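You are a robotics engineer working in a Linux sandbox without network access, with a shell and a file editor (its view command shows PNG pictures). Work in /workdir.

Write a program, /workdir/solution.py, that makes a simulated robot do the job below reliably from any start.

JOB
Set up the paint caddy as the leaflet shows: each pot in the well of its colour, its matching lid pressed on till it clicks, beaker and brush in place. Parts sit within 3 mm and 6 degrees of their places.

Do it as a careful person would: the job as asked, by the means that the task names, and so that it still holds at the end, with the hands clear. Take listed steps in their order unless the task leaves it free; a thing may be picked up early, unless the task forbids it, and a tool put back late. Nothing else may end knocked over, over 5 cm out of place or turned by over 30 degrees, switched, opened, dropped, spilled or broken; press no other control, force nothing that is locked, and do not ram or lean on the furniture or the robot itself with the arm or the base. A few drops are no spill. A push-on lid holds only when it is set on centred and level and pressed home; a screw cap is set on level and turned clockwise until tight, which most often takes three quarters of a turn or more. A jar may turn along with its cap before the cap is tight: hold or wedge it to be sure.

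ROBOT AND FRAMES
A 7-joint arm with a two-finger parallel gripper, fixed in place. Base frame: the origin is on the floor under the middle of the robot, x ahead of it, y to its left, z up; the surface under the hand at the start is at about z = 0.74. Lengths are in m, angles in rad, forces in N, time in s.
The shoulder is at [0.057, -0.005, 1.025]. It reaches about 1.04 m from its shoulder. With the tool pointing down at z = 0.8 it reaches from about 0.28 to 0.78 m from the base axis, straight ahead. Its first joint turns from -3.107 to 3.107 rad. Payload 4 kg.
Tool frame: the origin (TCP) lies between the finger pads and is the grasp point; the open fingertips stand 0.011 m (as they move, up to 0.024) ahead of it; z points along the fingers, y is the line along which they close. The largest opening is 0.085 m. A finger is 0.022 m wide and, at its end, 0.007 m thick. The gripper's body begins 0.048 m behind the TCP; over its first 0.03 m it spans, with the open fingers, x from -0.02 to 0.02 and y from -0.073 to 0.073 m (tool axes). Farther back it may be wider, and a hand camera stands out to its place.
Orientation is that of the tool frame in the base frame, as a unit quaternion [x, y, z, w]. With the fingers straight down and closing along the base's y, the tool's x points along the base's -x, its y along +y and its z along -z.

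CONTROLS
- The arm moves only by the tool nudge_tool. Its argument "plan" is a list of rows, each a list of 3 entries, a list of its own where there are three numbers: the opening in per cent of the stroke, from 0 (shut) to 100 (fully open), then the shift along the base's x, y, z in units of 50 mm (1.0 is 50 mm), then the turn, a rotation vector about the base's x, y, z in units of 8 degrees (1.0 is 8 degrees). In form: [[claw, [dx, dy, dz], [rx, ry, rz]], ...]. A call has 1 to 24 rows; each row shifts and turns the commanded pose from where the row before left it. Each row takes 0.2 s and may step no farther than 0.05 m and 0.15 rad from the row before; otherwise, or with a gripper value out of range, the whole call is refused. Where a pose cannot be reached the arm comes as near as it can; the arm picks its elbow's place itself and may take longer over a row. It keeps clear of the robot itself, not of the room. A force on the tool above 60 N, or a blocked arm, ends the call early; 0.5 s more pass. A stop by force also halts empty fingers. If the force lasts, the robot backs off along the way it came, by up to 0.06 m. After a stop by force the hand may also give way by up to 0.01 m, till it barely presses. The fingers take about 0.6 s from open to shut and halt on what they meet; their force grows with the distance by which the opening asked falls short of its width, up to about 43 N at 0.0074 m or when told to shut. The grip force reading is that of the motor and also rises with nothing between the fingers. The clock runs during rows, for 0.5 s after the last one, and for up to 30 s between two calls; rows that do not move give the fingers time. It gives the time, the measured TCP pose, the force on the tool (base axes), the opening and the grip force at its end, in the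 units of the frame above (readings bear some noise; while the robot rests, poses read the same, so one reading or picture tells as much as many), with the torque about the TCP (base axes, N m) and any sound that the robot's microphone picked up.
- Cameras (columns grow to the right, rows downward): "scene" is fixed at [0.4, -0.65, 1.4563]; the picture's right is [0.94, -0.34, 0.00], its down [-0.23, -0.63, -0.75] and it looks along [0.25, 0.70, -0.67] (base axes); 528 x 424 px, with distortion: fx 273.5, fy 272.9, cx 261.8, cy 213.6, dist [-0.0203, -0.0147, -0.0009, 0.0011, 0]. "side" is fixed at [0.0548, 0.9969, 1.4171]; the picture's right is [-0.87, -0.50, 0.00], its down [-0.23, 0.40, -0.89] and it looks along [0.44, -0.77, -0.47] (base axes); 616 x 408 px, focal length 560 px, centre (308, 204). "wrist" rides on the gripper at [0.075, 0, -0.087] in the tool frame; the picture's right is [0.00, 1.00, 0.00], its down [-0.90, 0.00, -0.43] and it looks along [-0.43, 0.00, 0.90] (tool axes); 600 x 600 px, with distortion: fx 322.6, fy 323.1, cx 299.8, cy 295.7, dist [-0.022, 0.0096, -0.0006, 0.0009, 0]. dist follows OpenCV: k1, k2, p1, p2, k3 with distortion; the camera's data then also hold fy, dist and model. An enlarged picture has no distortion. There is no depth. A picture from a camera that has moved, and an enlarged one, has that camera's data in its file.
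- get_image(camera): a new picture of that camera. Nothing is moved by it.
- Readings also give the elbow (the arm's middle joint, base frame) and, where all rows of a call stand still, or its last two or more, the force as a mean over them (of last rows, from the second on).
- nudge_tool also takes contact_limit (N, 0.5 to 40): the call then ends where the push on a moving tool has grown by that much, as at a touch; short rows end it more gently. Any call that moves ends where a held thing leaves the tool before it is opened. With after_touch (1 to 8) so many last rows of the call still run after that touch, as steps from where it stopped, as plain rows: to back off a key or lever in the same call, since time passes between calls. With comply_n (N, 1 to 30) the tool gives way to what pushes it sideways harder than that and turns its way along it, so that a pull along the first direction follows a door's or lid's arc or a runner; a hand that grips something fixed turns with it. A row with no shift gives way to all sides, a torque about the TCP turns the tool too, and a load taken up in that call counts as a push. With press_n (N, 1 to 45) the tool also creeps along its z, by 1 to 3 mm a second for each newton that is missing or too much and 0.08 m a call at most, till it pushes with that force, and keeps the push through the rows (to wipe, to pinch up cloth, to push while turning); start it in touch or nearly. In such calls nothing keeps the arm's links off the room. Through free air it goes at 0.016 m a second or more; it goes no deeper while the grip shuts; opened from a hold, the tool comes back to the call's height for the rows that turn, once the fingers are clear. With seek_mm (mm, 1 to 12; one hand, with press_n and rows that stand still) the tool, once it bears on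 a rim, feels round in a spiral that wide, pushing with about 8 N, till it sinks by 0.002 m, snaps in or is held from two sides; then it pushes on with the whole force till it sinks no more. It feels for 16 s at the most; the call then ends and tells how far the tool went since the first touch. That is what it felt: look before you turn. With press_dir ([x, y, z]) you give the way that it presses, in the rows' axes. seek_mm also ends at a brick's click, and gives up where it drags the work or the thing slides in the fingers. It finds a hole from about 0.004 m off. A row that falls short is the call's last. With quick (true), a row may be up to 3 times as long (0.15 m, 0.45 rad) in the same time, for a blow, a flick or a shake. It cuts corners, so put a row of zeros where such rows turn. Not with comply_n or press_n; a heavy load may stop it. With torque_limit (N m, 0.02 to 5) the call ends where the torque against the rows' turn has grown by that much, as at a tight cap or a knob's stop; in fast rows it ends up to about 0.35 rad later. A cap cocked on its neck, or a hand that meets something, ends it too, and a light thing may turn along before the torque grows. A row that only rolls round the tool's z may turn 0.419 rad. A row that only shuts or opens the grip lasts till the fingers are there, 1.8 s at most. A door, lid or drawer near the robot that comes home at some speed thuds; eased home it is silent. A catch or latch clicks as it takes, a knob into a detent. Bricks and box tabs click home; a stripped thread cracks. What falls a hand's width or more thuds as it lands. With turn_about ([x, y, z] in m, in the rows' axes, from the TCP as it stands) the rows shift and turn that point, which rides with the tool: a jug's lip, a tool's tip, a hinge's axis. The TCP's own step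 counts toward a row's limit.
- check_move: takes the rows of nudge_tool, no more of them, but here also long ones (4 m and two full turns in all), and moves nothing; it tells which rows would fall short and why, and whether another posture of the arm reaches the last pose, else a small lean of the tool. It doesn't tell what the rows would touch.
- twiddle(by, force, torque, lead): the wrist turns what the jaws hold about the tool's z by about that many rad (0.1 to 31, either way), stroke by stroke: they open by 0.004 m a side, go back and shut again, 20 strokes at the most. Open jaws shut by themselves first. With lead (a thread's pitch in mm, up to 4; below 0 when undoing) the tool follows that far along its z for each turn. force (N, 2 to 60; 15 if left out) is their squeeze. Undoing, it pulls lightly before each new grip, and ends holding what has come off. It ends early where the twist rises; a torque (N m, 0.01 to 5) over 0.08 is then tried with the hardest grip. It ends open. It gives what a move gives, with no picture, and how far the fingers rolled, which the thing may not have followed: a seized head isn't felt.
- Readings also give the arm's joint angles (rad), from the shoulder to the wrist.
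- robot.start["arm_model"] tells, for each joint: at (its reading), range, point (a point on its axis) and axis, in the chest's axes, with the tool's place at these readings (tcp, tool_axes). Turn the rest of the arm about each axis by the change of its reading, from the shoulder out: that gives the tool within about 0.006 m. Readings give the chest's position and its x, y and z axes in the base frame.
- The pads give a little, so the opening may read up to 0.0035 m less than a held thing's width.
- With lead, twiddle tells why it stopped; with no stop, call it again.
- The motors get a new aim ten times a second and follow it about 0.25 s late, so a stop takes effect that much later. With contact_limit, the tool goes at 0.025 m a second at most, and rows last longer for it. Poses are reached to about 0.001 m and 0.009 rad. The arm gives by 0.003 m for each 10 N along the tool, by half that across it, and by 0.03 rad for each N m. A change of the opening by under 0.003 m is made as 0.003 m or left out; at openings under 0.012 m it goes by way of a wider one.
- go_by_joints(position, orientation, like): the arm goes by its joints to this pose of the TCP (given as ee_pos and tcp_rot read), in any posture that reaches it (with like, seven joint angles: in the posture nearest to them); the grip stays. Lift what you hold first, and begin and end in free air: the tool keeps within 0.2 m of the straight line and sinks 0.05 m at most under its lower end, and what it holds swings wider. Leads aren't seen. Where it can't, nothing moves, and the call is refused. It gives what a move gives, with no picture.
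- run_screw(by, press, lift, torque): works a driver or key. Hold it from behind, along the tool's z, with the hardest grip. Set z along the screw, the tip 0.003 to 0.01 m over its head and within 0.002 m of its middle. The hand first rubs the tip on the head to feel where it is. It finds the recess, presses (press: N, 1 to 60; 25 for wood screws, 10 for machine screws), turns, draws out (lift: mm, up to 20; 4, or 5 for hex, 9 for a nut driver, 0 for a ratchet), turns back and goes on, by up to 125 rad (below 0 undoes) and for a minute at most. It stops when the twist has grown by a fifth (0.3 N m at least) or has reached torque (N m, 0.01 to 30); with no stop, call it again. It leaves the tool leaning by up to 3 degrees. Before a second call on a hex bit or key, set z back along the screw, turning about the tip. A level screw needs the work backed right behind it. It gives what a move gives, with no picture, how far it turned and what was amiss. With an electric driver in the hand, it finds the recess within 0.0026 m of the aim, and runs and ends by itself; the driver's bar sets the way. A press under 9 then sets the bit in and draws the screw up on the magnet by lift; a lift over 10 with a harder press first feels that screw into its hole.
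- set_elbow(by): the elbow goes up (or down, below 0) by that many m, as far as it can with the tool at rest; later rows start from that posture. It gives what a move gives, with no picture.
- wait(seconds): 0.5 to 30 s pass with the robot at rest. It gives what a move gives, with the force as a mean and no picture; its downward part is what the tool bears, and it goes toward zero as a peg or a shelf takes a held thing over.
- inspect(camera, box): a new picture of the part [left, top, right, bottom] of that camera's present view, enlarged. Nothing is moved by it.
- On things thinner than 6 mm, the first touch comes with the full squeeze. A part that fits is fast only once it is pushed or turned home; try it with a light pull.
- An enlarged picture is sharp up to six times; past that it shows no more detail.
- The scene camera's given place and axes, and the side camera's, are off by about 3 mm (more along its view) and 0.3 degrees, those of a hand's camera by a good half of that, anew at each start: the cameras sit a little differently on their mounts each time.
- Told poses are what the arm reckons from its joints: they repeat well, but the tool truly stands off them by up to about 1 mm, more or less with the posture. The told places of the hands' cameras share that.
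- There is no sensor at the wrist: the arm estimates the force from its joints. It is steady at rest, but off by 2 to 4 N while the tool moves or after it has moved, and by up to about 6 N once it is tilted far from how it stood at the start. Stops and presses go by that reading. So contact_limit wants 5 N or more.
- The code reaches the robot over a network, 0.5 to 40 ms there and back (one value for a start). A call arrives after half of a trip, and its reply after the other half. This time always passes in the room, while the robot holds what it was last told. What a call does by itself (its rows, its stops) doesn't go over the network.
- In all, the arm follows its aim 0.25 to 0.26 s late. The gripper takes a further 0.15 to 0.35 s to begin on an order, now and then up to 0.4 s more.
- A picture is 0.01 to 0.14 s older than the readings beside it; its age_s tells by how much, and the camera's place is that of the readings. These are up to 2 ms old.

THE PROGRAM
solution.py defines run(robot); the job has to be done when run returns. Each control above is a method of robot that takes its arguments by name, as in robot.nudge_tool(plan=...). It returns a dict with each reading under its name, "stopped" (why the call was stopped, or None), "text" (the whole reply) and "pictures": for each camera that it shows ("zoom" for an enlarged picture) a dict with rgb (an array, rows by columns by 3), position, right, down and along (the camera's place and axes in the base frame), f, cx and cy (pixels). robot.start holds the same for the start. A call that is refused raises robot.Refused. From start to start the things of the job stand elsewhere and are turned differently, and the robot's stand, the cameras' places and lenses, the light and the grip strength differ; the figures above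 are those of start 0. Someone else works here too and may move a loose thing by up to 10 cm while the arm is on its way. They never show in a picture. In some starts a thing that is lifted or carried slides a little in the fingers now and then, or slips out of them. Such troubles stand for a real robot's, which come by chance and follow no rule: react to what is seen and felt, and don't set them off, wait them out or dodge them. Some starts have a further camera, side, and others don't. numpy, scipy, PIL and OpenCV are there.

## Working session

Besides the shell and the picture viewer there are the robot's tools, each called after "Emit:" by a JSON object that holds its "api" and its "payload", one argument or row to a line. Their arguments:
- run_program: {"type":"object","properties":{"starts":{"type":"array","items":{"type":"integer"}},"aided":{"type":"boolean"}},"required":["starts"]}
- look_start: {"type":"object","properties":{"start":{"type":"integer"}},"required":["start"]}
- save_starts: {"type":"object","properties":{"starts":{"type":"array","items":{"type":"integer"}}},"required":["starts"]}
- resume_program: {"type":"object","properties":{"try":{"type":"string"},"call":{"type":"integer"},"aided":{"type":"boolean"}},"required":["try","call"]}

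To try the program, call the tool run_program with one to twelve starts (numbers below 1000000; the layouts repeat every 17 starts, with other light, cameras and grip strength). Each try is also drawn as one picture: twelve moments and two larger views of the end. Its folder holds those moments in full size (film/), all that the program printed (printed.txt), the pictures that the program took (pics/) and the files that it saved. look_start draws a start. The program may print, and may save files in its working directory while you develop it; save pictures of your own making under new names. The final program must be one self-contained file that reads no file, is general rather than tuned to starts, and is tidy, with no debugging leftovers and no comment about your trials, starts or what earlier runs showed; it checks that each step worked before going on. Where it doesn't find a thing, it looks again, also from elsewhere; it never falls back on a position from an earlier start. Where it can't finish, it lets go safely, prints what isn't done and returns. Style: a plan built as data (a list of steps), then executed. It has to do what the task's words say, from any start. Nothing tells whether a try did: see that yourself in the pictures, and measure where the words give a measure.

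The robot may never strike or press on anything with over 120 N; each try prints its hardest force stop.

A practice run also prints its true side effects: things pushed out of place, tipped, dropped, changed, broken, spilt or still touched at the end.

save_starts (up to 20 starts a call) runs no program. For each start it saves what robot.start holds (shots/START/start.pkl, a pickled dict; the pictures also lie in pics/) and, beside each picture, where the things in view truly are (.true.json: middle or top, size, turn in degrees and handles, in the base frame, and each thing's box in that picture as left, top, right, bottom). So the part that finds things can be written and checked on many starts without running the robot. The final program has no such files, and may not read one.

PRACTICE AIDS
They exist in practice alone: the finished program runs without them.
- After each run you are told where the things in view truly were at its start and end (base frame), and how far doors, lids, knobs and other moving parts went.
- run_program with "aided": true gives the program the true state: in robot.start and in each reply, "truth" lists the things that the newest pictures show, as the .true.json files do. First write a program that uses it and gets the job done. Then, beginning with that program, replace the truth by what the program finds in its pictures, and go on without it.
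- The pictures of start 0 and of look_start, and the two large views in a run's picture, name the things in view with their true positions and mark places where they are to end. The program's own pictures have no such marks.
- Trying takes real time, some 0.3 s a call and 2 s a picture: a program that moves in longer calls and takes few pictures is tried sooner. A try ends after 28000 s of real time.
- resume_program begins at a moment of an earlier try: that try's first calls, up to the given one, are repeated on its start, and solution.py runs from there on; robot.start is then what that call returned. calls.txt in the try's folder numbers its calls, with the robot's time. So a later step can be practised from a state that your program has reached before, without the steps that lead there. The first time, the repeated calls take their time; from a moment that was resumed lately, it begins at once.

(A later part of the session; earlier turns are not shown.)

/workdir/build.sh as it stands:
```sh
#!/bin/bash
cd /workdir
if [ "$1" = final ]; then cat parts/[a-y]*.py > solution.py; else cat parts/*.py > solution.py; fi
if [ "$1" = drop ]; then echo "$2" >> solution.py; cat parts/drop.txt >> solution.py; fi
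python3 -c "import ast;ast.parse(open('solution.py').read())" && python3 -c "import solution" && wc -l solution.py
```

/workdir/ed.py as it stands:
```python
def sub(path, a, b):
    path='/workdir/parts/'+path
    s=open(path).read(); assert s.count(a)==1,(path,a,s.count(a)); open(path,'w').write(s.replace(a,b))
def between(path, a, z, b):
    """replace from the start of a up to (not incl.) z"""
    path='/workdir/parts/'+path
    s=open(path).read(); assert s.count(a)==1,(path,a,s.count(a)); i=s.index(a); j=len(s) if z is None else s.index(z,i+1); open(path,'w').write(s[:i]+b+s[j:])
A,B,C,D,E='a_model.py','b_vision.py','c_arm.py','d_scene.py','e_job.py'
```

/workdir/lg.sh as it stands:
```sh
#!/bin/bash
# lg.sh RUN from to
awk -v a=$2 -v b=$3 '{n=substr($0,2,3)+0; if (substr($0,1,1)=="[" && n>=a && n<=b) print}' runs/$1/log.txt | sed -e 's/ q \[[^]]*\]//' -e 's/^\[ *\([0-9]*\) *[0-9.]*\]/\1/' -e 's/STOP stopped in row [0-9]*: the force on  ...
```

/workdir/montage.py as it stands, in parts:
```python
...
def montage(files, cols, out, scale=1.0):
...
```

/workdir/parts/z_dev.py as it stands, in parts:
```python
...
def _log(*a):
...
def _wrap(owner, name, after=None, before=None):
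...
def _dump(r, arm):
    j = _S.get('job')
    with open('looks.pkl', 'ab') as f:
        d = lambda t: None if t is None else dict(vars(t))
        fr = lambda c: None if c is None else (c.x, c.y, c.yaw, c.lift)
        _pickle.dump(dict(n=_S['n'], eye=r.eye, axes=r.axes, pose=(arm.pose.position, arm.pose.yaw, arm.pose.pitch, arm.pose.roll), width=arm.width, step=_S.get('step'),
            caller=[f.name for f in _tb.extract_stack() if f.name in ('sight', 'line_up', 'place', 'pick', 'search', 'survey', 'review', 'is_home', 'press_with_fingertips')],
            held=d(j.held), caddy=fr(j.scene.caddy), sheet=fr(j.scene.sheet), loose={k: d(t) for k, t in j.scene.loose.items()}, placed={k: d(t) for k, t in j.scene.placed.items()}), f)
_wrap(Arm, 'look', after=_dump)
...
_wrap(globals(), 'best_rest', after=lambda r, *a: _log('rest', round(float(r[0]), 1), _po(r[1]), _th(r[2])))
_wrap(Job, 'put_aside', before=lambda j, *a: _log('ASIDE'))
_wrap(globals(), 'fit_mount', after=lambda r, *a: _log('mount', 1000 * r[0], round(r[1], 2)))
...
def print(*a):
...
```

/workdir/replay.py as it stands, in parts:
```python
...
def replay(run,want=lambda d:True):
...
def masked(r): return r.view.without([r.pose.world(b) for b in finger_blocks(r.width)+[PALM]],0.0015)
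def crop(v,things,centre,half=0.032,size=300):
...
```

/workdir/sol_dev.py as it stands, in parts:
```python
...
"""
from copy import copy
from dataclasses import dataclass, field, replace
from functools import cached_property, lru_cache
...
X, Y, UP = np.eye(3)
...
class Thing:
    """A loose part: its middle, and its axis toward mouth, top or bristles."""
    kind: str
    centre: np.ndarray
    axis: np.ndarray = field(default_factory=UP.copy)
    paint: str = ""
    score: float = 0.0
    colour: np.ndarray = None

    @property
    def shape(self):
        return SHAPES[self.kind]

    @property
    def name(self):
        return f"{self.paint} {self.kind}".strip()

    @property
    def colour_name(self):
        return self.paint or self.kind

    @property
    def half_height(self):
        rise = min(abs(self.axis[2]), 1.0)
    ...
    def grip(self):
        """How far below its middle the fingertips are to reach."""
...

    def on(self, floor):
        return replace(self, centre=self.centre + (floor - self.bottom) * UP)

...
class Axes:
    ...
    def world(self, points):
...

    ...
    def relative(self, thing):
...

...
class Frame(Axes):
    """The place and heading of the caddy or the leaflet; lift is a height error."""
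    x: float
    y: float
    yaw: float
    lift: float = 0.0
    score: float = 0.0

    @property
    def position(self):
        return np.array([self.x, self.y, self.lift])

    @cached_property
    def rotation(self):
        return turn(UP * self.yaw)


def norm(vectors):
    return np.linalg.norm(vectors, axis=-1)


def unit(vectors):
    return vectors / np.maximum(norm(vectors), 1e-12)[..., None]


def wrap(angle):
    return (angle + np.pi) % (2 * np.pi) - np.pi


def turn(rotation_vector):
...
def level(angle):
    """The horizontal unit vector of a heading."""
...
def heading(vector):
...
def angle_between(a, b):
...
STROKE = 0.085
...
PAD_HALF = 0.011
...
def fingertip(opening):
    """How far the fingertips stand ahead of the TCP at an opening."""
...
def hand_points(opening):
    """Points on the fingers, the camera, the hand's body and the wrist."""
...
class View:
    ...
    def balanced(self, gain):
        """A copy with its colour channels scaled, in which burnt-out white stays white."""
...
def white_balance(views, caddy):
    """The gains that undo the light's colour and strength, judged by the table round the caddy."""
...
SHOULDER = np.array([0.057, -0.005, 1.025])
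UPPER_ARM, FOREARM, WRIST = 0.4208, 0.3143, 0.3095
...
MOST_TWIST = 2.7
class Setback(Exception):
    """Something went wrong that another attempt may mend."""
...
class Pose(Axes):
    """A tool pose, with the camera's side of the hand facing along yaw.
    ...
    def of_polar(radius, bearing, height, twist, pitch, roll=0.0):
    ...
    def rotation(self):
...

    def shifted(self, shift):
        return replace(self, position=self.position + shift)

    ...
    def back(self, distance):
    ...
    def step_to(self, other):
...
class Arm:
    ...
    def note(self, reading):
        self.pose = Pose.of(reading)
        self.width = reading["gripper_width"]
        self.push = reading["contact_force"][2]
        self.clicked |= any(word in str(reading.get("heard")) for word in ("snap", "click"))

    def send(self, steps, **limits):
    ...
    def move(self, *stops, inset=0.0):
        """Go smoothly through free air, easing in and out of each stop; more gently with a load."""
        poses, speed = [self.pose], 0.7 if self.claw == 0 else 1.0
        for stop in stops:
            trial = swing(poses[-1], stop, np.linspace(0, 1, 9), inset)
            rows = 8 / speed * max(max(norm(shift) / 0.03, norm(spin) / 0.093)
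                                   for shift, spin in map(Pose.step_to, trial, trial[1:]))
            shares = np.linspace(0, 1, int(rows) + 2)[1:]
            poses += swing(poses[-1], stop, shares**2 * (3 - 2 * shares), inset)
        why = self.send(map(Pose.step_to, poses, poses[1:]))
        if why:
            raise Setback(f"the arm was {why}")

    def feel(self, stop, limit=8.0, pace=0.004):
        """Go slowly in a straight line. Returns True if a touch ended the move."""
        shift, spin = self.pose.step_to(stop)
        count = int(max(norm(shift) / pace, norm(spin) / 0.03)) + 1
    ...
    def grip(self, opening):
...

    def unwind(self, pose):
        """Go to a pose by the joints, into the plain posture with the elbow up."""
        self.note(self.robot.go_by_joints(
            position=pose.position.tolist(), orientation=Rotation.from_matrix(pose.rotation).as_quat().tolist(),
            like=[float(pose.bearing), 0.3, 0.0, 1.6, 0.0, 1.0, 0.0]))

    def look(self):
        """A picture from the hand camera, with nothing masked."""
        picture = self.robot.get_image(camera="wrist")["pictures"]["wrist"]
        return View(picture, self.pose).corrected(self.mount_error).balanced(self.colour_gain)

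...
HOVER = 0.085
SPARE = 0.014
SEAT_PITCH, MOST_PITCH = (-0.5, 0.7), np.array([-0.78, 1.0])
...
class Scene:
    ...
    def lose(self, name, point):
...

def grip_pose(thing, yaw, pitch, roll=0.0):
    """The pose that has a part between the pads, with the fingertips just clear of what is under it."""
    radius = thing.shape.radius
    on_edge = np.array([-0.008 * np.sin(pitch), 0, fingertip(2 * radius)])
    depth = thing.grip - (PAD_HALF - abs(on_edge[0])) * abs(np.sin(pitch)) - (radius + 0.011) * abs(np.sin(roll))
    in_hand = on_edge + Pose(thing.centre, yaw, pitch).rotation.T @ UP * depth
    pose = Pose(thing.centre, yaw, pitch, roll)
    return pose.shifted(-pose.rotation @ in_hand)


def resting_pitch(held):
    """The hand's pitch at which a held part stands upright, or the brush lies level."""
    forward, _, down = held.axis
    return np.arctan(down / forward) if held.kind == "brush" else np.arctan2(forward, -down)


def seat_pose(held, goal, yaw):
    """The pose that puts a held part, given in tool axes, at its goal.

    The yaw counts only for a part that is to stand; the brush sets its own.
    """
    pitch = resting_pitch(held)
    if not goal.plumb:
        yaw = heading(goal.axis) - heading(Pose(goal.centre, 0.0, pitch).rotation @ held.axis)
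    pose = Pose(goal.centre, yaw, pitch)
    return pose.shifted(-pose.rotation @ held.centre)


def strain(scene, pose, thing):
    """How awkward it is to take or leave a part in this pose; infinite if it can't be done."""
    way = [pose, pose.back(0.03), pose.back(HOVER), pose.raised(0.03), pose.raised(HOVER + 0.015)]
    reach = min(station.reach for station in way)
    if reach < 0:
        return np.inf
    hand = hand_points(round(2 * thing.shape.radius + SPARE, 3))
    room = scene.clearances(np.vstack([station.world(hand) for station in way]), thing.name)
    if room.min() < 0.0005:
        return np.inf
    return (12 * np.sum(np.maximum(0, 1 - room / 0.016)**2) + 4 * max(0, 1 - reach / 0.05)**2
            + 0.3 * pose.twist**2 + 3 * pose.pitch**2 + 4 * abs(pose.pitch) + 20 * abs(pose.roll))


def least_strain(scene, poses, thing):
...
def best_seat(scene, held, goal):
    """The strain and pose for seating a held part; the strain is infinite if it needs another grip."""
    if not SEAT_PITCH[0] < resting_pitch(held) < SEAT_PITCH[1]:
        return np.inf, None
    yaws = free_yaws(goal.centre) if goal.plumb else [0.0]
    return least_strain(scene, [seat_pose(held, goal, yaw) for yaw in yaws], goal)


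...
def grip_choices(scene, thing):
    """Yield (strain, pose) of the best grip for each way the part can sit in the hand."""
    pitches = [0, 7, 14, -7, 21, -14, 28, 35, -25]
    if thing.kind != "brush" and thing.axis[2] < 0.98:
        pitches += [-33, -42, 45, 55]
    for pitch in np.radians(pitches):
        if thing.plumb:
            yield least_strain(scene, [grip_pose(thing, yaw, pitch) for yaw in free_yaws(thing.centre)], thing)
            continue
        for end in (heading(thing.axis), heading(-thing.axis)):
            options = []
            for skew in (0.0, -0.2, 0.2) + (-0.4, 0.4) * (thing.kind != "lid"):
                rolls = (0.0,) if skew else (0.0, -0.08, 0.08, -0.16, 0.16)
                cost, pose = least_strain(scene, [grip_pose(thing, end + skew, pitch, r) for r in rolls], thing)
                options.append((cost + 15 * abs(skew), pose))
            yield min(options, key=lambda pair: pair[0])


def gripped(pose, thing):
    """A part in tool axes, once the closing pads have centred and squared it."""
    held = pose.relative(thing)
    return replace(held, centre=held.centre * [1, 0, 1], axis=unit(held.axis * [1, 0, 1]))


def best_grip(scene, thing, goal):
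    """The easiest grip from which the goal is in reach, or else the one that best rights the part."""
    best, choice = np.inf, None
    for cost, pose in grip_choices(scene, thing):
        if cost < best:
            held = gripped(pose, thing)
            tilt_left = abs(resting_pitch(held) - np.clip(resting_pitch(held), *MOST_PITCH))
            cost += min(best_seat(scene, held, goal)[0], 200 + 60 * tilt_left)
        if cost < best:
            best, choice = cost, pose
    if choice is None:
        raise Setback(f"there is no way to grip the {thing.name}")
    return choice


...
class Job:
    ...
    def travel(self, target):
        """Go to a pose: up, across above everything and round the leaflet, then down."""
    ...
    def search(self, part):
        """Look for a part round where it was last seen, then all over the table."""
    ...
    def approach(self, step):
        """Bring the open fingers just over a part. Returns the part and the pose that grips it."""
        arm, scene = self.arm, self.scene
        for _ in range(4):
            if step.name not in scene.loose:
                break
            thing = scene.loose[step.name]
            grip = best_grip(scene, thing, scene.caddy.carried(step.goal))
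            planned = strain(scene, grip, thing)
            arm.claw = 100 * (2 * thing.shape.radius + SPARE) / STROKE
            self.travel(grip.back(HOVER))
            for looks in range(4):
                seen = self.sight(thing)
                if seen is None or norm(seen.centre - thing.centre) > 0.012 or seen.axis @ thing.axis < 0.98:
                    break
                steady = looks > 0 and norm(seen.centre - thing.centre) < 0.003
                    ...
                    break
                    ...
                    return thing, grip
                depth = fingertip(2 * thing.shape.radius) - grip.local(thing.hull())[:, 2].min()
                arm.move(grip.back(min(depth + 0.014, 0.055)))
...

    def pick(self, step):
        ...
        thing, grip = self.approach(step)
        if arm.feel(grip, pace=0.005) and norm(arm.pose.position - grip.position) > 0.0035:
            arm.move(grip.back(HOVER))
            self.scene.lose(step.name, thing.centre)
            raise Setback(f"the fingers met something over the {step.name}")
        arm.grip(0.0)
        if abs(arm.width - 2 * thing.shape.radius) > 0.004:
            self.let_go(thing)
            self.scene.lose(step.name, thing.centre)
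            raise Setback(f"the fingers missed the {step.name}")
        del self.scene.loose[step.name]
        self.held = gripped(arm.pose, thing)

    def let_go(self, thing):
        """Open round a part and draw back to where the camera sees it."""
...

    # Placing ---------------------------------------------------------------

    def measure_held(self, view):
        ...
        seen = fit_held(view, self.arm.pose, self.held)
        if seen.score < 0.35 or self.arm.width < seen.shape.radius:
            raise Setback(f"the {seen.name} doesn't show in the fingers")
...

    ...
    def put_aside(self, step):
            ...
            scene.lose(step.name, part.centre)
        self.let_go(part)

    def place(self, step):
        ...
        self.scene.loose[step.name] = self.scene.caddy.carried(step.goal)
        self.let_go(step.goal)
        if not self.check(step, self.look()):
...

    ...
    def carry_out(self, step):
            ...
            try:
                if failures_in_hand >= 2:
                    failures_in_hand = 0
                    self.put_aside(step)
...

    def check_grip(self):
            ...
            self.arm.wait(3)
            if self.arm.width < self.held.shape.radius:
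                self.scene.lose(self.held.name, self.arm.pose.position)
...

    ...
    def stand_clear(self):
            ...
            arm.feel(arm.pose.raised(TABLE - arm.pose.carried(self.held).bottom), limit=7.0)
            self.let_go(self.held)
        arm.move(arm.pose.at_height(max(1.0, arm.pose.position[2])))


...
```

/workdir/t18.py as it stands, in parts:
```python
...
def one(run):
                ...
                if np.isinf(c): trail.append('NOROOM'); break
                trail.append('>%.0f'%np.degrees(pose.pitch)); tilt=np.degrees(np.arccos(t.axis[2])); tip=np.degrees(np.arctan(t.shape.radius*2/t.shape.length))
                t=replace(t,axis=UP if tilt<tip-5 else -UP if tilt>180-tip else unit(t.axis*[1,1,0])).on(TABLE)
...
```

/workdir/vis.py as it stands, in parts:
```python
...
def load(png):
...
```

```bash
cd /workdir && cat > /tmp/e9.py <<'EOF'
from ed import *
sub(A,'''    def on(self, floor):
''','''    def span(self, across=Y):
        """Its width between fingers that close along a direction."""
        return self.shape.length if abs(self.axis @ across) > 0.7 else 2 * self.shape.radius

    def on(self, floor):
''')
between(D,'def grip_pose(','def resting_pitch(','''def grip_pose(thing, yaw, pitch, roll=0.0):
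    """The pose that has a part between the pads, with the fingertips just clear of what is under it."""
    pose = Pose(thing.centre, yaw, pitch, roll)
    span = pose.relative(thing).span()
    on_edge = np.array([-0.008 * np.sin(pitch), 0, fingertip(span)])
    depth = thing.grip - (PAD_HALF - abs(on_edge[0])) * abs(np.sin(pitch)) - (span / 2 + 0.011) * abs(np.sin(roll))
    return pose.shifted(-pose.rotation @ (on_edge + Pose(thing.centre, yaw, pitch).rotation.T @ UP * depth))


def by_ends(held):
    return abs(held.axis @ Y) > 0.7


''')
sub(D,'''    """The hand's pitch at which a held part stands upright, or the brush lies level."""
    forward, _, down = held.axis
''','''    """The hand's pitch at which a held part stands upright, or lies level if it can't or mustn't stand."""
    forward, _, down = held.axis
    if by_ends(held):
        return 0.0
''')
sub(D,'hand_points(round(2 * thing.shape.radius + SPARE, 3))','hand_points(round(pose.relative(thing).span() + SPARE, 3))')
sub(D,'    if not SEAT_PITCH[0] <','    if by_ends(held) or not SEAT_PITCH[0] <')
sub(D,'''            yield min(options, key=lambda pair: pair[0])
''','''            yield min(options, key=lambda pair: pair[0])
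            if thing.kind != "brush" and abs(thing.axis[2]) < 0.3:
                yield least_strain(scene, [grip_pose(thing, end + np.pi / 2, pitch)], thing)
''')
sub(D,'''    return replace(held, centre=held.centre * [1, 0, 1], axis=unit(held.axis * [1, 0, 1]))''',
'''    return replace(held, centre=held.centre * [1, 0, 1], axis=unit(held.axis * (Y if by_ends(held) else X + UP)))''')
sub(D,'''            tilt_left = abs(resting_pitch(held) - np.clip(resting_pitch(held), *MOST_PITCH))
''','''            pitch = resting_pitch(held)
            tilt_left = 2.0 if by_ends(held) else abs(pitch - np.clip(pitch, *MOST_PITCH))
''')
sub(E,'''            arm.claw = 100 * (2 * thing.shape.radius + SPARE) / STROKE
''','''            span = grip.relative(thing).span()
            arm.claw = 100 * (span + SPARE) / STROKE
''')
sub(E,'depth = fingertip(2 * thing.shape.radius) -','depth = fingertip(span) -')
sub(E,'''        arm.grip(0.0)
        if abs(arm.width - 2 * thing.shape.radius) > 0.004:
            self.let_go(thing)
            self.scene.lose(step.name, thing.centre)
            raise Setback(f"the fingers missed the {step.name}")
        del self.scene.loose[step.name]
        self.held = gripped(arm.pose, thing)
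''','''        arm.grip(0.0)
        self.held = gripped(arm.pose, thing)
        self.scene.lose(step.name, thing.centre)
        if abs(arm.width - self.held.span()) > 0.004:
            self.let_go()
            raise Setback(f"the fingers missed the {step.name}")
''')
between(E,'    def let_go(','    # Placing','''    def let_go(self):
        """Open round the held part and draw back to where the camera sees it."""
        span, self.held = self.held.span(), None
        self.arm.grip(max(span, self.arm.width) + SPARE - 0.003)
        self.arm.move(self.arm.pose.back(HOVER))

''')
sub(E,'self.arm.width < seen.shape.radius:','self.arm.width < seen.span() / 2:')
sub(E,'self.arm.width < self.held.shape.radius:','self.arm.width < self.held.span() / 2:')
sub(E,'self.let_go(part)','self.let_go()')
sub(E,'self.let_go(step.goal)','self.let_go()')
sub(E,'self.let_go(self.held)','self.let_go()')
EOF
PYTHONPATH=. python3 /tmp/e9.py; grep -n "shape.radius" parts/[de]*.py; sed -i 's/np.arccos(t.axis\[2\])/angle_between(t.axis,UP)/' t18.py; OMP_NUM_THREADS=1 python3 t18.py
```

```text
[(('beaker', 'lying', 1), 8), (('beaker', 'lyingC', 1), 4), (('brush', 'lying', 0), 7), (('brush', 'lyingC', -1), 1), (('brush', 'lyingC', 0), 2), (('lid', 'flip', 2), 24), (('lid', 'flip', 3), 1), (('lid', 'flipC', 2), 12), (('lid', 'lying', -1), 2), (('lid', 'lying', 1), 17), (('lid', 'lying', 2), 4), (('lid', 'lyingC', -1), 1), (('lid', 'lyingC', 1), 6), (('pot', 'lying', -1), 1), (('pot', 'lying', 1), 41), (('pot', 'lying', 2), 3), (('pot', 'lyingC', 1), 23), (('pot', 'lyingC', 2), 2)]
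time [1.6204 3.3604]
('lid', 'lyingC', 'NOGRIP sheet 225 cad 20 near 15 r 0.58')
('lid', 'lying', 'NOGRIP sheet 360 cad 23 near 36 r 0.44')
('lid', 'lying', 'NOGRIP sheet 339 cad 21 near 71 r 0.46')
('pot', 'lying', 'NOGRIP sheet 99 cad 21 near 46 r 0.77')
('lid', 'flip', '7 >-45 -42 >57 35 >-27 0 OK')
('brush', 'lyingC', 'NOGRIP sheet 305 cad 7 near -2 r 0.49')
[('-33 >57 0 OK', 33), ('-42 >57 -33 >34 0 OK', 24), ('-25 >57 0 OK', 14), ('-33 >34 0 OK', 13), ('-14 >57 0 OK', 9), ('45 >-45 0 OK', 7), ('0 >57 0 OK', 6), ('0 OK', 6)]
```

```bash
cd /workdir && ./build.sh drop "SEED=1; TILT=0.7; CHANCE=dict(pot=0.5,lid=0.8,beaker=1,brush=1)"
```

```text
1876 solution.py
```

Emit:
{"api": "run_program", "payload": {
  "starts": [0,6]
}}

```text
start 0: the program ran to its end; ended at 2621 s after 1833 calls; force stops 0; side effects: none; picture: runs/017_start0/film.png
truly, at the start (base frame, m): paint caddy middle [0.655, 0.029, 0.764], turned 4.0 degrees; turmeric paint pot middle [0.826, 0.257, 0.763], turned -22.0 degrees; paprika paint pot middle [0.454, 0.08, 0.763], turned 21.0 degrees; cinnamon paint pot middle [0.576, 0.218, 0.763], turned -68.0 degrees; spinach paint pot middle [0.577, 0.294, 0.763], turned 24.0 degrees; beetroot paint pot middle [0.388, 0.282, 0.763], turned -164.0 degrees; charcoal paint pot middle [0.655, 0.351, 0.763], turned -145.0 degrees; water beaker middle [0.541, -0.232, 0.771], turned 85.0 degrees; chubby paintbrush middle [0.691, 0.195, 0.747], turned 153.0 degrees; turmeric pot lid middle [0.635, -0.347, 0.747], turned 6.0 degrees; paprika pot lid middle [0.613, -0.163, 0.747], turned -97.0 degrees; cinnamon pot lid middle [0.458, -0.039, 0.747], turned -163.0 degrees; spinach pot lid middle [0.715, -0.181, 0.747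], turned -176.0 degrees; beetroot pot lid middle [0.752, -0.289, 0.747], turned -71.0 degrees; charcoal pot lid middle [0.495, -0.384, 0.747], turned 132.0 degrees
truly, at the end (base frame, m): paint caddy middle [0.656, 0.029, 0.764], turned 4.0 degrees; turmeric paint pot middle [0.552, 0.072, 0.777], turned 37.0 degrees; paprika paint pot middle [0.618, 0.076, 0.777], turned 16.0 degrees; cinnamon paint pot middle [0.681, 0.081, 0.777], turned -19.0 degrees; spinach paint pot middle [0.559, 0.007, 0.777], turned -41.0 degrees; beetroot paint pot middle [0.299, 0.296, 0.759], turned -165.0 degrees; charcoal paint pot middle [0.686, 0.016, 0.777], turned -129.0 degrees; water beaker middle [0.768, -0.08, 0.765], turned 86.0 degrees; chubby paintbrush middle [0.661, -0.042, 0.784], turned 4.0 degrees; turmeric pot lid middle [0.552, 0.072, 0.798], turned 62.0 degrees; paprika pot lid middle [0.612, 0.074, 0.807], turned 50.0 degrees; cinnamon pot lid middle [0.681, 0.081, 0.798], turned -99.0 degrees; spinach pot lid middle [0.559, 0.007, 0.798], turned -119.0 degrees; beetroot pot lid middle [0.752, -0.289, 0.747], turned -71.0 degrees; charcoal pot lid middle [0.686, 0.016, 0.798], turned -132.0 degrees; leaflet middle [0.965, -0.034, 0.873], turned -90.0 degrees
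Not done: beetroot pot, paprika lid, beetroot lid, beaker
setbacks 90 calls 1833 robot time 2621 real 3717

start 6: the program ran to its end; ended at 1659 s after 1280 calls; force stops 0; side effects: none; picture: runs/017_start6/film.png
truly, at the start (base frame, m): paint caddy middle [0.47, -0.399, 0.764], turned -135.0 degrees; turmeric paint pot middle [0.561, -0.51, 0.763], turned 47.0 degrees; paprika paint pot middle [0.512, -0.573, 0.763], turned 93.0 degrees; cinnamon paint pot middle [0.661, -0.395, 0.763], turned 97.0 degrees; spinach paint pot middle [0.414, -0.237, 0.763], turned 130.0 degrees; beetroot paint pot middle [0.607, -0.002, 0.763], turned 66.0 degrees; charcoal paint pot middle [0.581, -0.233, 0.763], turned -30.0 degrees; water beaker middle [0.451, -0.646, 0.771], turned -163.0 degrees; chubby paintbrush middle [0.777, -0.149, 0.747], turned 131.0 degrees; turmeric pot lid middle [0.167, -0.374, 0.747], turned -23.0 degrees; paprika pot lid middle [0.302, -0.704, 0.747], turned 115.0 degrees; cinnamon pot lid middle [0.239, -0.479, 0.747], turned -88.0 degrees; spinach pot lid middle [0.147, -0.606, 0.747], turned -95.0 degrees; beetroot pot lid middle [0.3, -0.324, 0.747], turned -170.0 degrees; charcoal pot lid middle [0.2, -0.7, 0.747], turned -23.0 degrees
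truly, at the end (base frame, m): paint caddy middle [0.471, -0.4, 0.764], turned -135.0 degrees; turmeric paint pot middle [0.575, -0.365, 0.777], turned 38.0 degrees; paprika paint pot middle [0.531, -0.41, 0.777], turned 156.0 degrees; cinnamon paint pot middle [0.487, -0.456, 0.777], turned 127.0 degrees; spinach paint pot middle [0.529, -0.319, 0.777], turned 122.0 degrees; beetroot paint pot middle [0.485, -0.364, 0.777], turned 71.0 degrees; charcoal paint pot middle [0.439, -0.41, 0.777], turned -98.0 degrees; water beaker middle [0.416, -0.479, 0.785], turned -126.0 degrees; chubby paintbrush middle [0.42, -0.349, 0.784], turned -135.0 degrees; turmeric pot lid middle [0.471, -0.389, 0.792], turned -44.0 degrees; paprika pot lid middle [0.495, -0.652, 0.76], turned 1.0 degrees; cinnamon pot lid middle [0.487, -0.456, 0.798], turned -109.0 degrees; spinach pot lid middle [0.33, -0.486, 0.747], turned -93.0 degrees; beetroot pot lid middle [0.485, -0.364, 0.798], turned -113.0 degrees; charcoal pot lid middle [0.439, -0.41, 0.798], turned -42.0 degrees; leaflet middle [0.742, -0.609, 0.873], turned -141.0 degrees
Not done: turmeric lid, paprika lid, spinach lid
setbacks 52 calls 1280 robot time 1659 real 2201
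```

```bash
cd /workdir && cat > ev.py <<'EOF'
import re,sys
run=sys.argv[1]; only=sys.argv[2:]; step=''; out=[]
def flush():
    if out and len(out)>1 and (not only or any(o in step for o in only)):
        r=[];
        for e in out[1:]:
            k=e.split(' ',1)[1]
            if r and r[-1][1]==k: r[-1][2]+=1
            else: r.append([e.split(' ')[0],k,1])
        print(out[0],'; '.join(f'{n} {k}'+(f' x{c}' if c>1 else '') for n,k,c in r)[:int(900 if only else 520)])
for l in open('runs/'+run+'/log.txt'):
    m=re.match(r'\[ *(\d+) +[\d.]+\] (.*)',l)
    if not m: continue
    n,t=m.groups()
    if t.startswith('=== STEP'): flush(); step=t[9:]; out=['## '+step+':']
    elif t.startswith('DROP'): out.append(n+' DROP')
    elif t.startswith('FOUND'):
        k=re.search(r'c \[(.*?)\] ax \[(.*?)\].*merit (\S+)',t); c=[round(float(x)) for x in k.group(1).split()]; out.append(f'{n} FOUND {c[0]},{c[1]},{c[2]} az{float(k.group(2).split()[2])/57.3:.2f} m{k.group(3)}')
    elif t.startswith('PRINT Setback') and 'dev drop' not in t: out.append(n+' '+t[15:].replace('the '+step,'').replace('the ','').strip()[:34])
    elif t.startswith('REFUSED') or 'Traceback' in t: out.append(n+' '+t[:80])
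flush()
EOF
python3 ev.py 017_start0; python3 ev.py 017_start6
```

```text
## turmeric pot: 29 DROP; 39 FOUND 827,204,759 az0.00 m0.71; 52 needs another grip; 60 FOUND 484,-139,759 az0.00 m0.76; 74 needs another grip
## paprika pot: 102 DROP; 112 FOUND 636,54,791 az0.00 m0.68; 125 needs another grip
## cinnamon pot: 153 DROP; 163 FOUND 592,198,759 az0.00 m0.47; 165 isn't where it was seen; 172 FOUND 592,198,759 az0.00 m0.65; 185 needs another grip
## spinach pot: 212 DROP; 222 FOUND 433,165,759 az0.00 m0.62; 230 fingers missed; 238 FOUND 432,165,759 az0.00 m0.66; 246 fingers missed; 254 FOUND 432,166,759 az0.00 m0.68; 262 fingers missed; 270 FOUND 432,165,759 az0.00 m0.67; 278 fingers missed; 286 FOUND 433,166,759 az0.00 m0.67; 294 fingers missed; 302 FOUND 432,166,759 az0.00 m0.72; 310 fingers missed; 318 FOUND 432,166,759 az0.00 m0.65; 326 fingers missed
## beetroot pot: 350 can't be lined up x2; 376 isn't where it was seen; 407 FOUND 750,-287,766 az-0.95 m0.36; 410 isn't where it was seen; 442 FOUND 743,-276,768 az-0.84 m0.31; 445 isn't where it was seen; 480 arm was stopped in row 2: arm was ; 513 FOUND 741,-271,771 az-0.68 m0.50; 516 isn't where it was seen; 523 FOUND 631,-7,790 az-0.69 m0.44; 526 isn't where it was seen
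## charcoal pot: 550 can't be lined up
## turmeric lid: 570 DROP; 580 FOUND 627,-300,747 az1.00 m0.61; 596 caught on an edge x3
## paprika lid: 657 DROP; 667 FOUND 627,12,780 az0.98 m0.87; 710 didn't click x7
## cinnamon lid: 812 DROP; 822 FOUND 600,31,779 az1.00 m0.69; 848 can't be lined up x7
## charcoal lid: 1006 DROP; 1016 FOUND 684,-41,786 az0.95 m0.58; 1040 can't be lined up x3
## beaker: 1113 DROP; 1129 FOUND 762,-85,765 az0.00 m0.44; 1139 fingers missed; 1146 FOUND 764,-86,765 az0.00 m0.44; 1149 isn't where it was seen; 1157 FOUND 764,-86,765 az0.00 m0.32; 1160 isn't where it was seen; 1196 arm was stopped in row 1: arm was ; 1204 FOUND 764,-85,765 az0.00 m0.37; 1206 isn't where it was seen; 1213 FOUND 763,-85,765 az0.00 m0.38; 1215 isn't where it was seen; 1222 FOUND 762,-86,765 az0.00 m0.32; 1225 isn't where it was seen
## brush: 1236 DROP; 1246 FOUND 662,-30,786 az0.10 m0.70
## spinach pot: 1278 FOUND 473,180,759 az0.00 m0.68; 1294 needs another grip; 1302 FOUND 485,-191,763 az1.00 m0.74
## beetroot pot: 1352 FOUND 349,302,759 az0.00 m0.60; 1364 fingers missed; 1372 FOUND 348,302,759 az0.00 m0.66; 1380 fingers missed; 1388 FOUND 348,302,759 az0.00 m0.68; 1396 fingers missed; 1404 FOUND 349,302,759 az0.00 m0.63; 1412 fingers missed; 1420 FOUND 348,302,759 az0.00 m0.69; 1428 fingers missed; 1436 FOUND 349,302,759 az0.00 m0.69; 1444 fingers missed; 1452 FOUND 348,302,759 az0.00 m0.69; 1460 fingers missed; 1468 FOUND 349,302,759 az0.00 m0.69; 1476 fingers missed
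## paprika lid: 1492 isn't seen in its place; 1512 didn't click x7
## cinnamon lid: 1627 can't be lined up x6
## spinach lid: 1778 DROP; 1788 FOUND 716,-123,747 az1.00 m0.65
## beaker: 1825 FOUND 768,-80,765 az0.00 m0.31; 1825 there is no way to grip x8
## turmeric pot: 36 DROP; 46 FOUND 691,-494,759 az0.05 m0.64; 59 needs another grip; 67 FOUND 167,-486,759 az0.00 m0.75; 81 needs another grip
## paprika pot: 108 DROP; 118 FOUND 503,-567,763 az1.00 m0.87
## turmeric lid: 216 DROP; 269 can't be found
## paprika lid: 277 DROP; 302 didn't click x2; 339 isn't seen in its place; 364 didn't click x4
## cinnamon lid: 426 DROP; 436 FOUND 256,-498,747 az1.00 m0.68
## spinach lid: 467 DROP; 477 FOUND 262,-495,747 az1.00 m0.82; 493 caught on an edge x7
## beetroot lid: 606 DROP; 616 FOUND 320,-340,747 az1.00 m0.68
## charcoal lid: 646 DROP; 656 FOUND 212,-696,747 az1.00 m0.66
## beaker: 687 DROP; 697 FOUND 374,-674,765 az0.00 m0.55; 710 needs another grip
## brush: 738 DROP; 748 FOUND 721,-219,747 az0.00 m0.73
## turmeric lid: 786 FOUND 577,-372,798 az0.98 m0.28; 808 didn't click x8
## paprika lid: 961 didn't click x8
## spinach lid: 1108 caught on an edge x3; 1165 isn't seen in its place x3; 1246 FOUND 554,-308,794 az0.34 m0.55; 1263 needs another grip; 1270 FOUND 329,-485,747 az1.00 m0.63; 1272 isn't where it was seen
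```

```bash
cd /workdir && sed -i 's/n=substr($0,2,3)+0/n=substr($0,2,4)+0/' lg.sh && ./lg.sh 017_start0 222 231; echo; grep -E "^\[ *(34[0-9]|35[0-1]) " runs/017_start0/log.txt | cut -c1-170 | tr -s ' ' | grep -v held0
```

```text
222 fallen 7 
222 FOUND spinach pot c [432.6 165.1 759. ] ax [ 19.8 -53.8 0. ] sc 0.62 merit 0.62
222 best_grip [434.3 156.4 776.4] tw -93 pi -33.0 ro 4.6 reach 149 strain 7.2
223 nudge 10 p [464.2 81.8 864.6] F [-1.5 0.5 1.9] w 52.0 g 0 
224 sight spinach pot c [432.2 165.2 759. ] ax [ 21.5 -53.1 0. ] sc 0.78 merit 0.68
225 nudge 3 p [456.7 93.8 851.4] F [ 0.5 -0.3 2.6] w 52.0 g 0 
226 sight spinach pot c [432.1 165.8 759. ] ax [ 20.9 -53.3 0. ] sc 0.83 merit 0.74
226 grip [434. 157.1 776.4] tw -92 pi -33.0 ro 4.6 reach 151
227 nudge 21 G p [446.3 116. 822.4] F [ 0.1 -0.2 2.2] w 52.0 g 0 
228 nudge 1 p [446.3 115.9 822.4] F [ 0. -0.1 2.2] w 0.0 g 34 
229 nudge 1 p [446.3 115.9 822.4] F [ 0.1 -0.1 2.2] w 48.8 g 0 
230 nudge 3 p [455.2 82. 886.8] F [-1.2 -0.2 1.7] w 48.8 g 0 
230 PRINT Setback: the fingers missed the spinach pot
230 SEARCH spinach pot [0.4 0.2 0.8]
231 nudge 1 p [455.2 82.1 886.8] F [-1.2 -0.2 1.9] w 85.2 g 0 

[340 596.6] nudge 3 p [617.2 21.8 860.1] F [-0.6 0.3 -1.4] w 38.0 g 43 q [ 0.6 1.4 1.9 1.4 1.7 -1.9 -3.1] 
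[341 596.6] held beetroot pot c [-1. 0.4 20.5] ax [ 0.4 -0. -57.3] sc 0.79 merit 0.77
[341 596.6] caddy True [655.1 29.6 0.4] yaw 4.50 sc 0.96
[342 597.4] nudge 3 p [617.2 21.9 858.5] F [-0.8 0.1 -1.4] w 38.0 g 43 q [ 0.6 1.4 1.9 1.4 1.6 -1.9 -3.1] 
[343 597.4] held beetroot pot c [-1. 0.4 20.5] ax [ 0.4 0. -57.3] sc 0.79 merit 0.77
[343 597.4] caddy True [654.9 29.6 0. ] yaw 4.48 sc 0.97
[344 598.2] nudge 3 p [617. 20.7 858.6] F [-0.7 0.2 -1.6] w 38.0 g 43 q [ 0.6 1.4 1.9 1.4 1.6 -1.9 -3.1] 
[345 598.2] held beetroot pot c [-1. 0.4 20.5] ax [ 0.4 0. -57.3] sc 0.79 merit 0.77
[345 598.2] caddy True [655.2 29.5 0.4] yaw 4.51 sc 0.98
[346 598.9] nudge 3 p [617. 20.8 858.6] F [-0.6 0.2 -1.6] w 38.0 g 42 q [ 0.6 1.4 1.9 1.4 1.6 -1.9 -3.1] 
[347 598.9] held beetroot pot c [-1. 0.4 20.5] ax [ 0.4 -0. -57.3] sc 0.79 merit 0.76
[347 598.9] caddy True [655.2 29.5 0.5] yaw 4.50 sc 0.97
[348 599.7] nudge 3 p [617. 20.8 858.6] F [-0.6 0.2 -1.6] w 38.0 g 43 q [ 0.6 1.4 1.9 1.4 1.6 -1.9 -3.1] 
[349 599.7] held beetroot pot c [-1. 0.4 20.5] ax [ 0.4 -0. -57.3] sc 0.79 merit 0.76
[349 599.7] caddy True [655.2 29.5 0.4] yaw 4.50 sc 0.97
[350 600.5] nudge 3 p [617. 20.8 858.6] F [-0.6 0.2 -1.6] w 38.0 g 43 q [ 0.6 1.4 1.9 1.4 1.6 -1.9 -3.1] 
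[350 600.5] PRINT Setback: the beetroot pot can't be lined up
[351 601.6] nudge 3 p [617. 20.8 858.6] F [-0.7 0.3 -1.6] w 38.0 g 43 q [ 0.6 1.4 1.9 1.4 1.6 -1.9 -3.1] 
```

```bash
cd /workdir && cat > qs.py <<'EOF'
import re,sys,numpy as np
run=sys.argv[1]; last=None; lo,hi=int(sys.argv[2]),int(sys.argv[3]); tag=''
for l in open('runs/'+run+'/log.txt'):
    m=re.match(r'\[ *(\d+) +[\d.]+\] (.*)',l)
    if not m: continue
    n,t=m.groups(); n=int(n)
    if k:=re.match(r'(best_grip|rest|seat|DROP|SEARCH|=== STEP).*?(tw \S+ pi \S+|$)',t): tag=k.group(1)+' '+k.group(2)
    if (k:=re.search(r' q \[(.*?)\]',t)) and lo<=n<=hi:
        q=np.array(k.group(1).split(),float)
        if last is None or abs(q[2]-last[2])>0.35 or abs(q[4]-last[4])>0.9: print(n,q,tag); last=q; tag=''
EOF
python3 qs.py 017_start0 0 345; python3 -c "
import pickle;d=pickle.load(open('shots/0/start.pkl','rb'));m=d['arm_model'];print(m if not isinstance(m,dict) else {k:(v if k!='joints' else [(j['range']) for j in v]) for k,v in m.items()})" | cut -c1-600
```

```text
1 [-0.6  0.4 -1.2  1.5  0.4  1.5  2.6] 
2 [ 1.3  0.2 -0.   1.4  0.   1.2  0. ] 
6 [ 0.6  0.2  0.5  1.4 -0.2  1.2  0.1] 
10 [-0.2  0.3  0.9  1.4 -0.3  1.2  0.3] 
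19 [-0.   0.7  0.2  1.2 -0.3  1.2  1.6] 
28 [ 0.   0.9 -0.5  1.7 -0.4 -0.5  0.7] best_grip tw 0 pi 28.0
36 [ 0.3  0.6  0.1  1.5 -0.   0.9  0. ] SEARCH 
47 [-1.5  1.2 -1.1  1.8  0.1  0.6  1.6] rest tw 77 pi 57.3
55 [-0.8  0.4 -0.7  2.   0.2  0.7  0.7] SEARCH 
59 [-0.5  0.3 -0.1  2.   0.2  0.7 -1. ] 
61 [-0.2  0.9 -0.5  1.5  0.8  1.4  0.4] best_grip tw 77 pi -33.0
69 [-0.7  1.2 -1.2  2.1  0.6  0.1  0.9] rest tw 46 pi 56.8
76 [ 0.5  0.7 -0.2  1.5  0.1  1.  -0.1] best_grip tw 0 pi 0.0
107 [-0.3  0.7 -0.8  1.6  0.5  1.   0.4] SEARCH 
111 [-0.1  0.6 -0.3  1.6  0.3  0.9 -1. ] 
121 [-0.2  0.8 -0.4  2.1  1.6 -0.7 -0.3] rest tw 46 pi 57.0
127 [ 1.1  0.7  0.8  1.6  2.6 -1.1 -2.7] best_grip tw 0 pi 0.0
152 [-0.   0.6 -0.6  2.1  2.4  0.4 -2.2] best_grip tw 0 pi 0.0
158 [ 0.6  0.5  0.3  1.6  2.8 -0.9 -2.1] SEARCH 
160 [ 1.   0.4  0.8  2.   2.6 -0.8 -2.6] 
162 [ 1.1  1.1  1.6  1.6  2.1 -1.4 -3.1] 
164 [ 0.7  1.2  1.2  0.8  2.2 -1.8 -2.6] best_grip tw 5 pi -14.0
171 [ 1.1  1.1  1.6  1.6  2.1 -1.4 -3.1] SEARCH 
173 [ 1.1  1.2  1.5  2.4  0.9 -1.5 -1.2] best_grip tw 5 pi 45.0
180 [ 1.3  1.3  1.6  1.2  2.3 -1.7 -1.5] rest tw 74 pi -44.7
211 [ 1.1  1.2  1.6  2.4  1.  -1.3 -1.5] best_grip tw 0 pi 0.0
219 [ 1.   1.2  2.   2.1  2.  -1.6 -1.8] SEARCH 
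227 [ 0.7  1.4  1.6  1.9  1.7 -2.  -3.1] best_grip tw -93 pi -33.0
235 [ 1.6  0.8  2.   2.4  2.3 -1.2 -1.9] SEARCH 
239 [ 0.7  1.3  1.6  1.9  1.8 -2.1 -3.1] best_grip tw -92 pi -33.0
251 [ 1.7  0.7  2.   2.4  2.3 -1.1 -1.9] SEARCH 
255 [ 0.7  1.3  1.6  1.9  1.8 -2.1 -3.1] best_grip tw -92 pi -33.0
283 [ 1.7  0.7  2.   2.4  2.3 -1.1 -1.9] SEARCH 
287 [ 0.7  1.3  1.6  1.9  1.8 -2.1 -3.1] best_grip tw -93 pi -33.0
299 [ 1.7  0.7  2.   2.4  2.3 -1.1 -2. ] SEARCH 
303 [ 0.7  1.3  1.6  1.9  1.8 -2.1 -3.1] best_grip tw -91 pi -33.0
{'at': [-0.56566, 0.41713, -1.16326, 1.46067, 0.38153, 1.51198, 2.55429], 'range': [[-3.05433, 3.05433], [-2.19911, 2.19911], [-3.05433, 3.05433], [0.03491, 2.53073], [-3.05433, 3.05433], [-2.04204, 2.04204], [-3.05433, 3.05433]], 'point': [[0.06, 0.0, -0.1284], [0.0571, -0.0045, 0.0], [0.1256, -0.0556, 0.1923], [0.1944, -0.0963, 0.3871], [0.3644, 0.0241, 0.3771], [0.4523, 0.0829, 0.3709], [0.4522, 0.083, 0.2034]], 'axis': [[0.0, 0.0, 1.0], [0.536, 0.8442, 0.0], [-0.342, 0.2171, -0.9143], [-0.4962, 0.7845, 0.3719], [-0.8308, -0.5535, 0.059], [-0.5545, 0.8322, 0.0002], [0.0003, 0.0, 1.0]], 'sli
```

```bash
cd /workdir && cat > /tmp/e10.py <<'EOF'
from ed import *
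sub(C,'''        self.push = reading["contact_force"][2]
''','''        self.push = reading["contact_force"][2]
        self.joints = reading["joint angles"]
''')
sub(C,'''            raise Setback(f"the arm was {why}")
''','''            raise Setback(f"the arm was {why}")
        shift, spin = self.pose.step_to(stops[-1])
        if norm(shift) > 0.01 or norm(spin) > 0.1:
            raise Setback("the arm fell short")
''')
sub(C,'''    def unwind(self, pose):
''','''    @property
    def tangled(self):
        """Whether the elbow has swung far out or the wrist has turned over."""
        return abs(self.joints[2]) > 1.1 or abs(self.joints[4]) > 1.4 or self.joints[5] < 0.1

    def unwind(self, pose):
''')
between(C,'    @property\n    def reach(self):','    def shifted(','''    @cached_property
    def posture(self):
        """With the elbow up: the wrist's distance from the shoulder, its bend and its twist."""
        wrist = self.world(-WRIST * UP) - SHOULDER
        span = norm(wrist)
        corner = np.arccos(np.clip((FOREARM**2 + span**2 - UPPER_ARM**2) / (2 * FOREARM * span), -1, 1))
        rise = np.arcsin(wrist[2] / span) - corner
        forearm = np.cos(rise) * level(heading(wrist)) + np.sin(rise) * UP
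        return span, angle_between(forearm, self.rotation[:, 2]), wrap(self.yaw - heading(wrist))

    @property
    def reach(self):
        """What the arm has to spare here, as a length; below 0 out of reach."""
        span, bend, twist = self.posture
        return min(0.725 - span, span - 0.255, 0.2 * (1.98 - bend), 0.1 * (MOST_TWIST - abs(twist)))

''')
sub(D,'''    return (12 * np.sum(np.maximum(0, 1 - room / 0.016)**2) + 4 * max(0, 1 - reach / 0.05)**2
''','''    straight_wrist = max(0, 1 - pose.posture[1] / 0.9)
    return (12 * np.sum(np.maximum(0, 1 - room / 0.016)**2) + 4 * max(0, 1 - reach / 0.05)**2 + 6 * straight_wrist**2
''')
sub(E,'''    def look(self):
        """A picture with the hand''','''    def untangle(self):
        """Bring the arm back into its plain posture, high over the table."""
        pose = self.arm.pose
        with suppress(Setback):
            self.travel(Pose.of_polar(0.48, pose.bearing, 1.05, pose.twist, pose.pitch / 2))
        self.arm.unwind(Pose.of_polar(0.46, pose.bearing, 1.08, 0.0, 0.1))

    def look(self):
        """A picture with the hand''')
sub(A,'from copy import copy\n','from contextlib import suppress\nfrom copy import copy\n')
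sub(E,'''            try:
                if failures_in_hand >= 2:''','''            try:
                if self.arm.tangled:
                    self.untangle()
                if failures_in_hand >= 2:''')
sub(E,'''        if arm.feel(grip, pace=0.005) and norm(arm.pose.position - grip.position) > 0.0035:
''','''        arm.feel(grip, pace=0.005)
        if norm(arm.pose.position - grip.position) > 0.0035:
''')
sub(E,'the fingers met something over the {step.name}','the fingers stopped short of the {step.name}')
Z='z_dev.py'
sub(Z,"_wrap(Job, 'put_aside',","_wrap(Job, 'untangle', before=lambda j: _log('UNTANGLE'))\n_wrap(Job, 'put_aside',")
sub(Z,"d(j.held), caddy","d(j.held), gain=arm.colour_gain, caddy")
EOF
PYTHONPATH=. python3 /tmp/e10.py; python3 summ.py runs/009* runs/010* | grep -o "| q.*" | tr -s ' ' | head -20; cat >> replay.py <<'EOF'
def gain_of(run):
    fan=[masked(r) for r in replay(run,lambda d:d['caller'][-1:]==['survey']).values()]
    c=next(r.scene.caddy for r in replay(run,lambda d:d['caller'][-1:]==['sight'] and d['n']<40).values())
    return white_balance(fan[:6],c)
EOF
cat > t19.py <<'EOF'
from replay import *
ims=[]
for run,ns in (('runs/017_start6',(277,467,426,606)),('runs/017_start0',(570,657,812,1006))):
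    g=gain_of(run)
    for n0 in ns:
        R=list(replay(run,lambda d:n0<d['n']<n0+22 and d['caller'][-1:] in (['sight'],['search'])).values())
        S=[r for r in R if r.caller[-1]=='sight']
        if not S: print('none',n0); continue
        t=S[-1].scene.loose[S[-1].step]; Q=[r for r in R if r.caller[-1]=='search']
        ims+=[crop(r.view.balanced(g),[],t.centre,0.03,190) for r in (Q[:1] or S[:1])+S[-1:]]
montage(ims,6,'v/a.png')
EOF
python3 t19.py
```

```text
| q [-1.3 0.2 -0.8 0.7 -0.3 -0.1 -1.5] [0.7 1.2 0.5 2.3 0.3 1.4 1.5]
| q [-1.5 0.2 -0.8 0.5 -0.2 0.1 -1.4] [0.7 1.2 0.6 2. 0.3 1.6 1.3]
| q [-0.6 0.2 -0.2 0.8 -1.1 -0.1 -1. ] [ 1.2 1.1 1.1 2.3 -0.1 1.3 1.8]
| q [-0.6 0.2 -0.1 0.5 -0.8 0.3 -1.7] [ 1.3 1.3 1.3 2.2 -0.1 1.7 1.7]
| q [-0.6 0.2 -0.1 0.7 -0.6 0.4 -1. ] [1. 1.2 1.1 2.1 0. 1.4 1.7]
| q [-1.1 0.1 -0.3 0.7 -0.6 0.3 -1.4] [1.8 1.2 1.3 2.3 0.1 1.5 1.7]
| q [-0.8 0. -0.8 0.7 -0.7 0.2 -1.7] [1.1 1.2 1.6 2.4 0.3 1.5 1.7]
| q [-3.1 -0.8 -3. 0.7 -1.2 0.2 -2.1] [1.3 1.3 0.5 2.4 1.3 1.7 1.3]
| q [-0.9 0.2 -0.8 0.7 -0.1 0.4 -1.5] [0.7 1.2 0.1 2.2 0.5 1.4 1.4]
| q [-1.4 0.2 -0.8 0.5 -0.2 0.6 -1.4] [0.7 1.4 0.2 1.9 0.3 1.5 1.4]
| q [-0.9 0.2 -0.8 0.7 -0.1 0.4 -1.5] [0.7 1.2 0.2 2.2 0.5 1.4 1.6]
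| q [-0.9 0.2 -0.9 0.7 -0.2 0.1 -2.4] [0.8 1.2 0.2 2.3 0.5 1.3 1.1]
| q [-1.4 0.2 -0.8 0.7 -0.1 0.4 -1.4] [0.7 1.2 0.2 2.1 0.3 1.3 1.5]
| q [-0.6 0.2 -0. 0.8 -0.6 0.4 -1. ] [ 1. 1.2 1.1 2.2 -0. 1.3 1.7]
| q [-1.4 0.1 -1. 0.7 -0.6 0.2 -1.6] [1.6 1.2 1.2 2.4 0.5 1.5 1.3]
| q [-0.8 0.2 -1. 0.8 -0. 0.3 -1.6] [0.7 1.2 0. 2.3 0.7 1.4 1.1]
none 277
```

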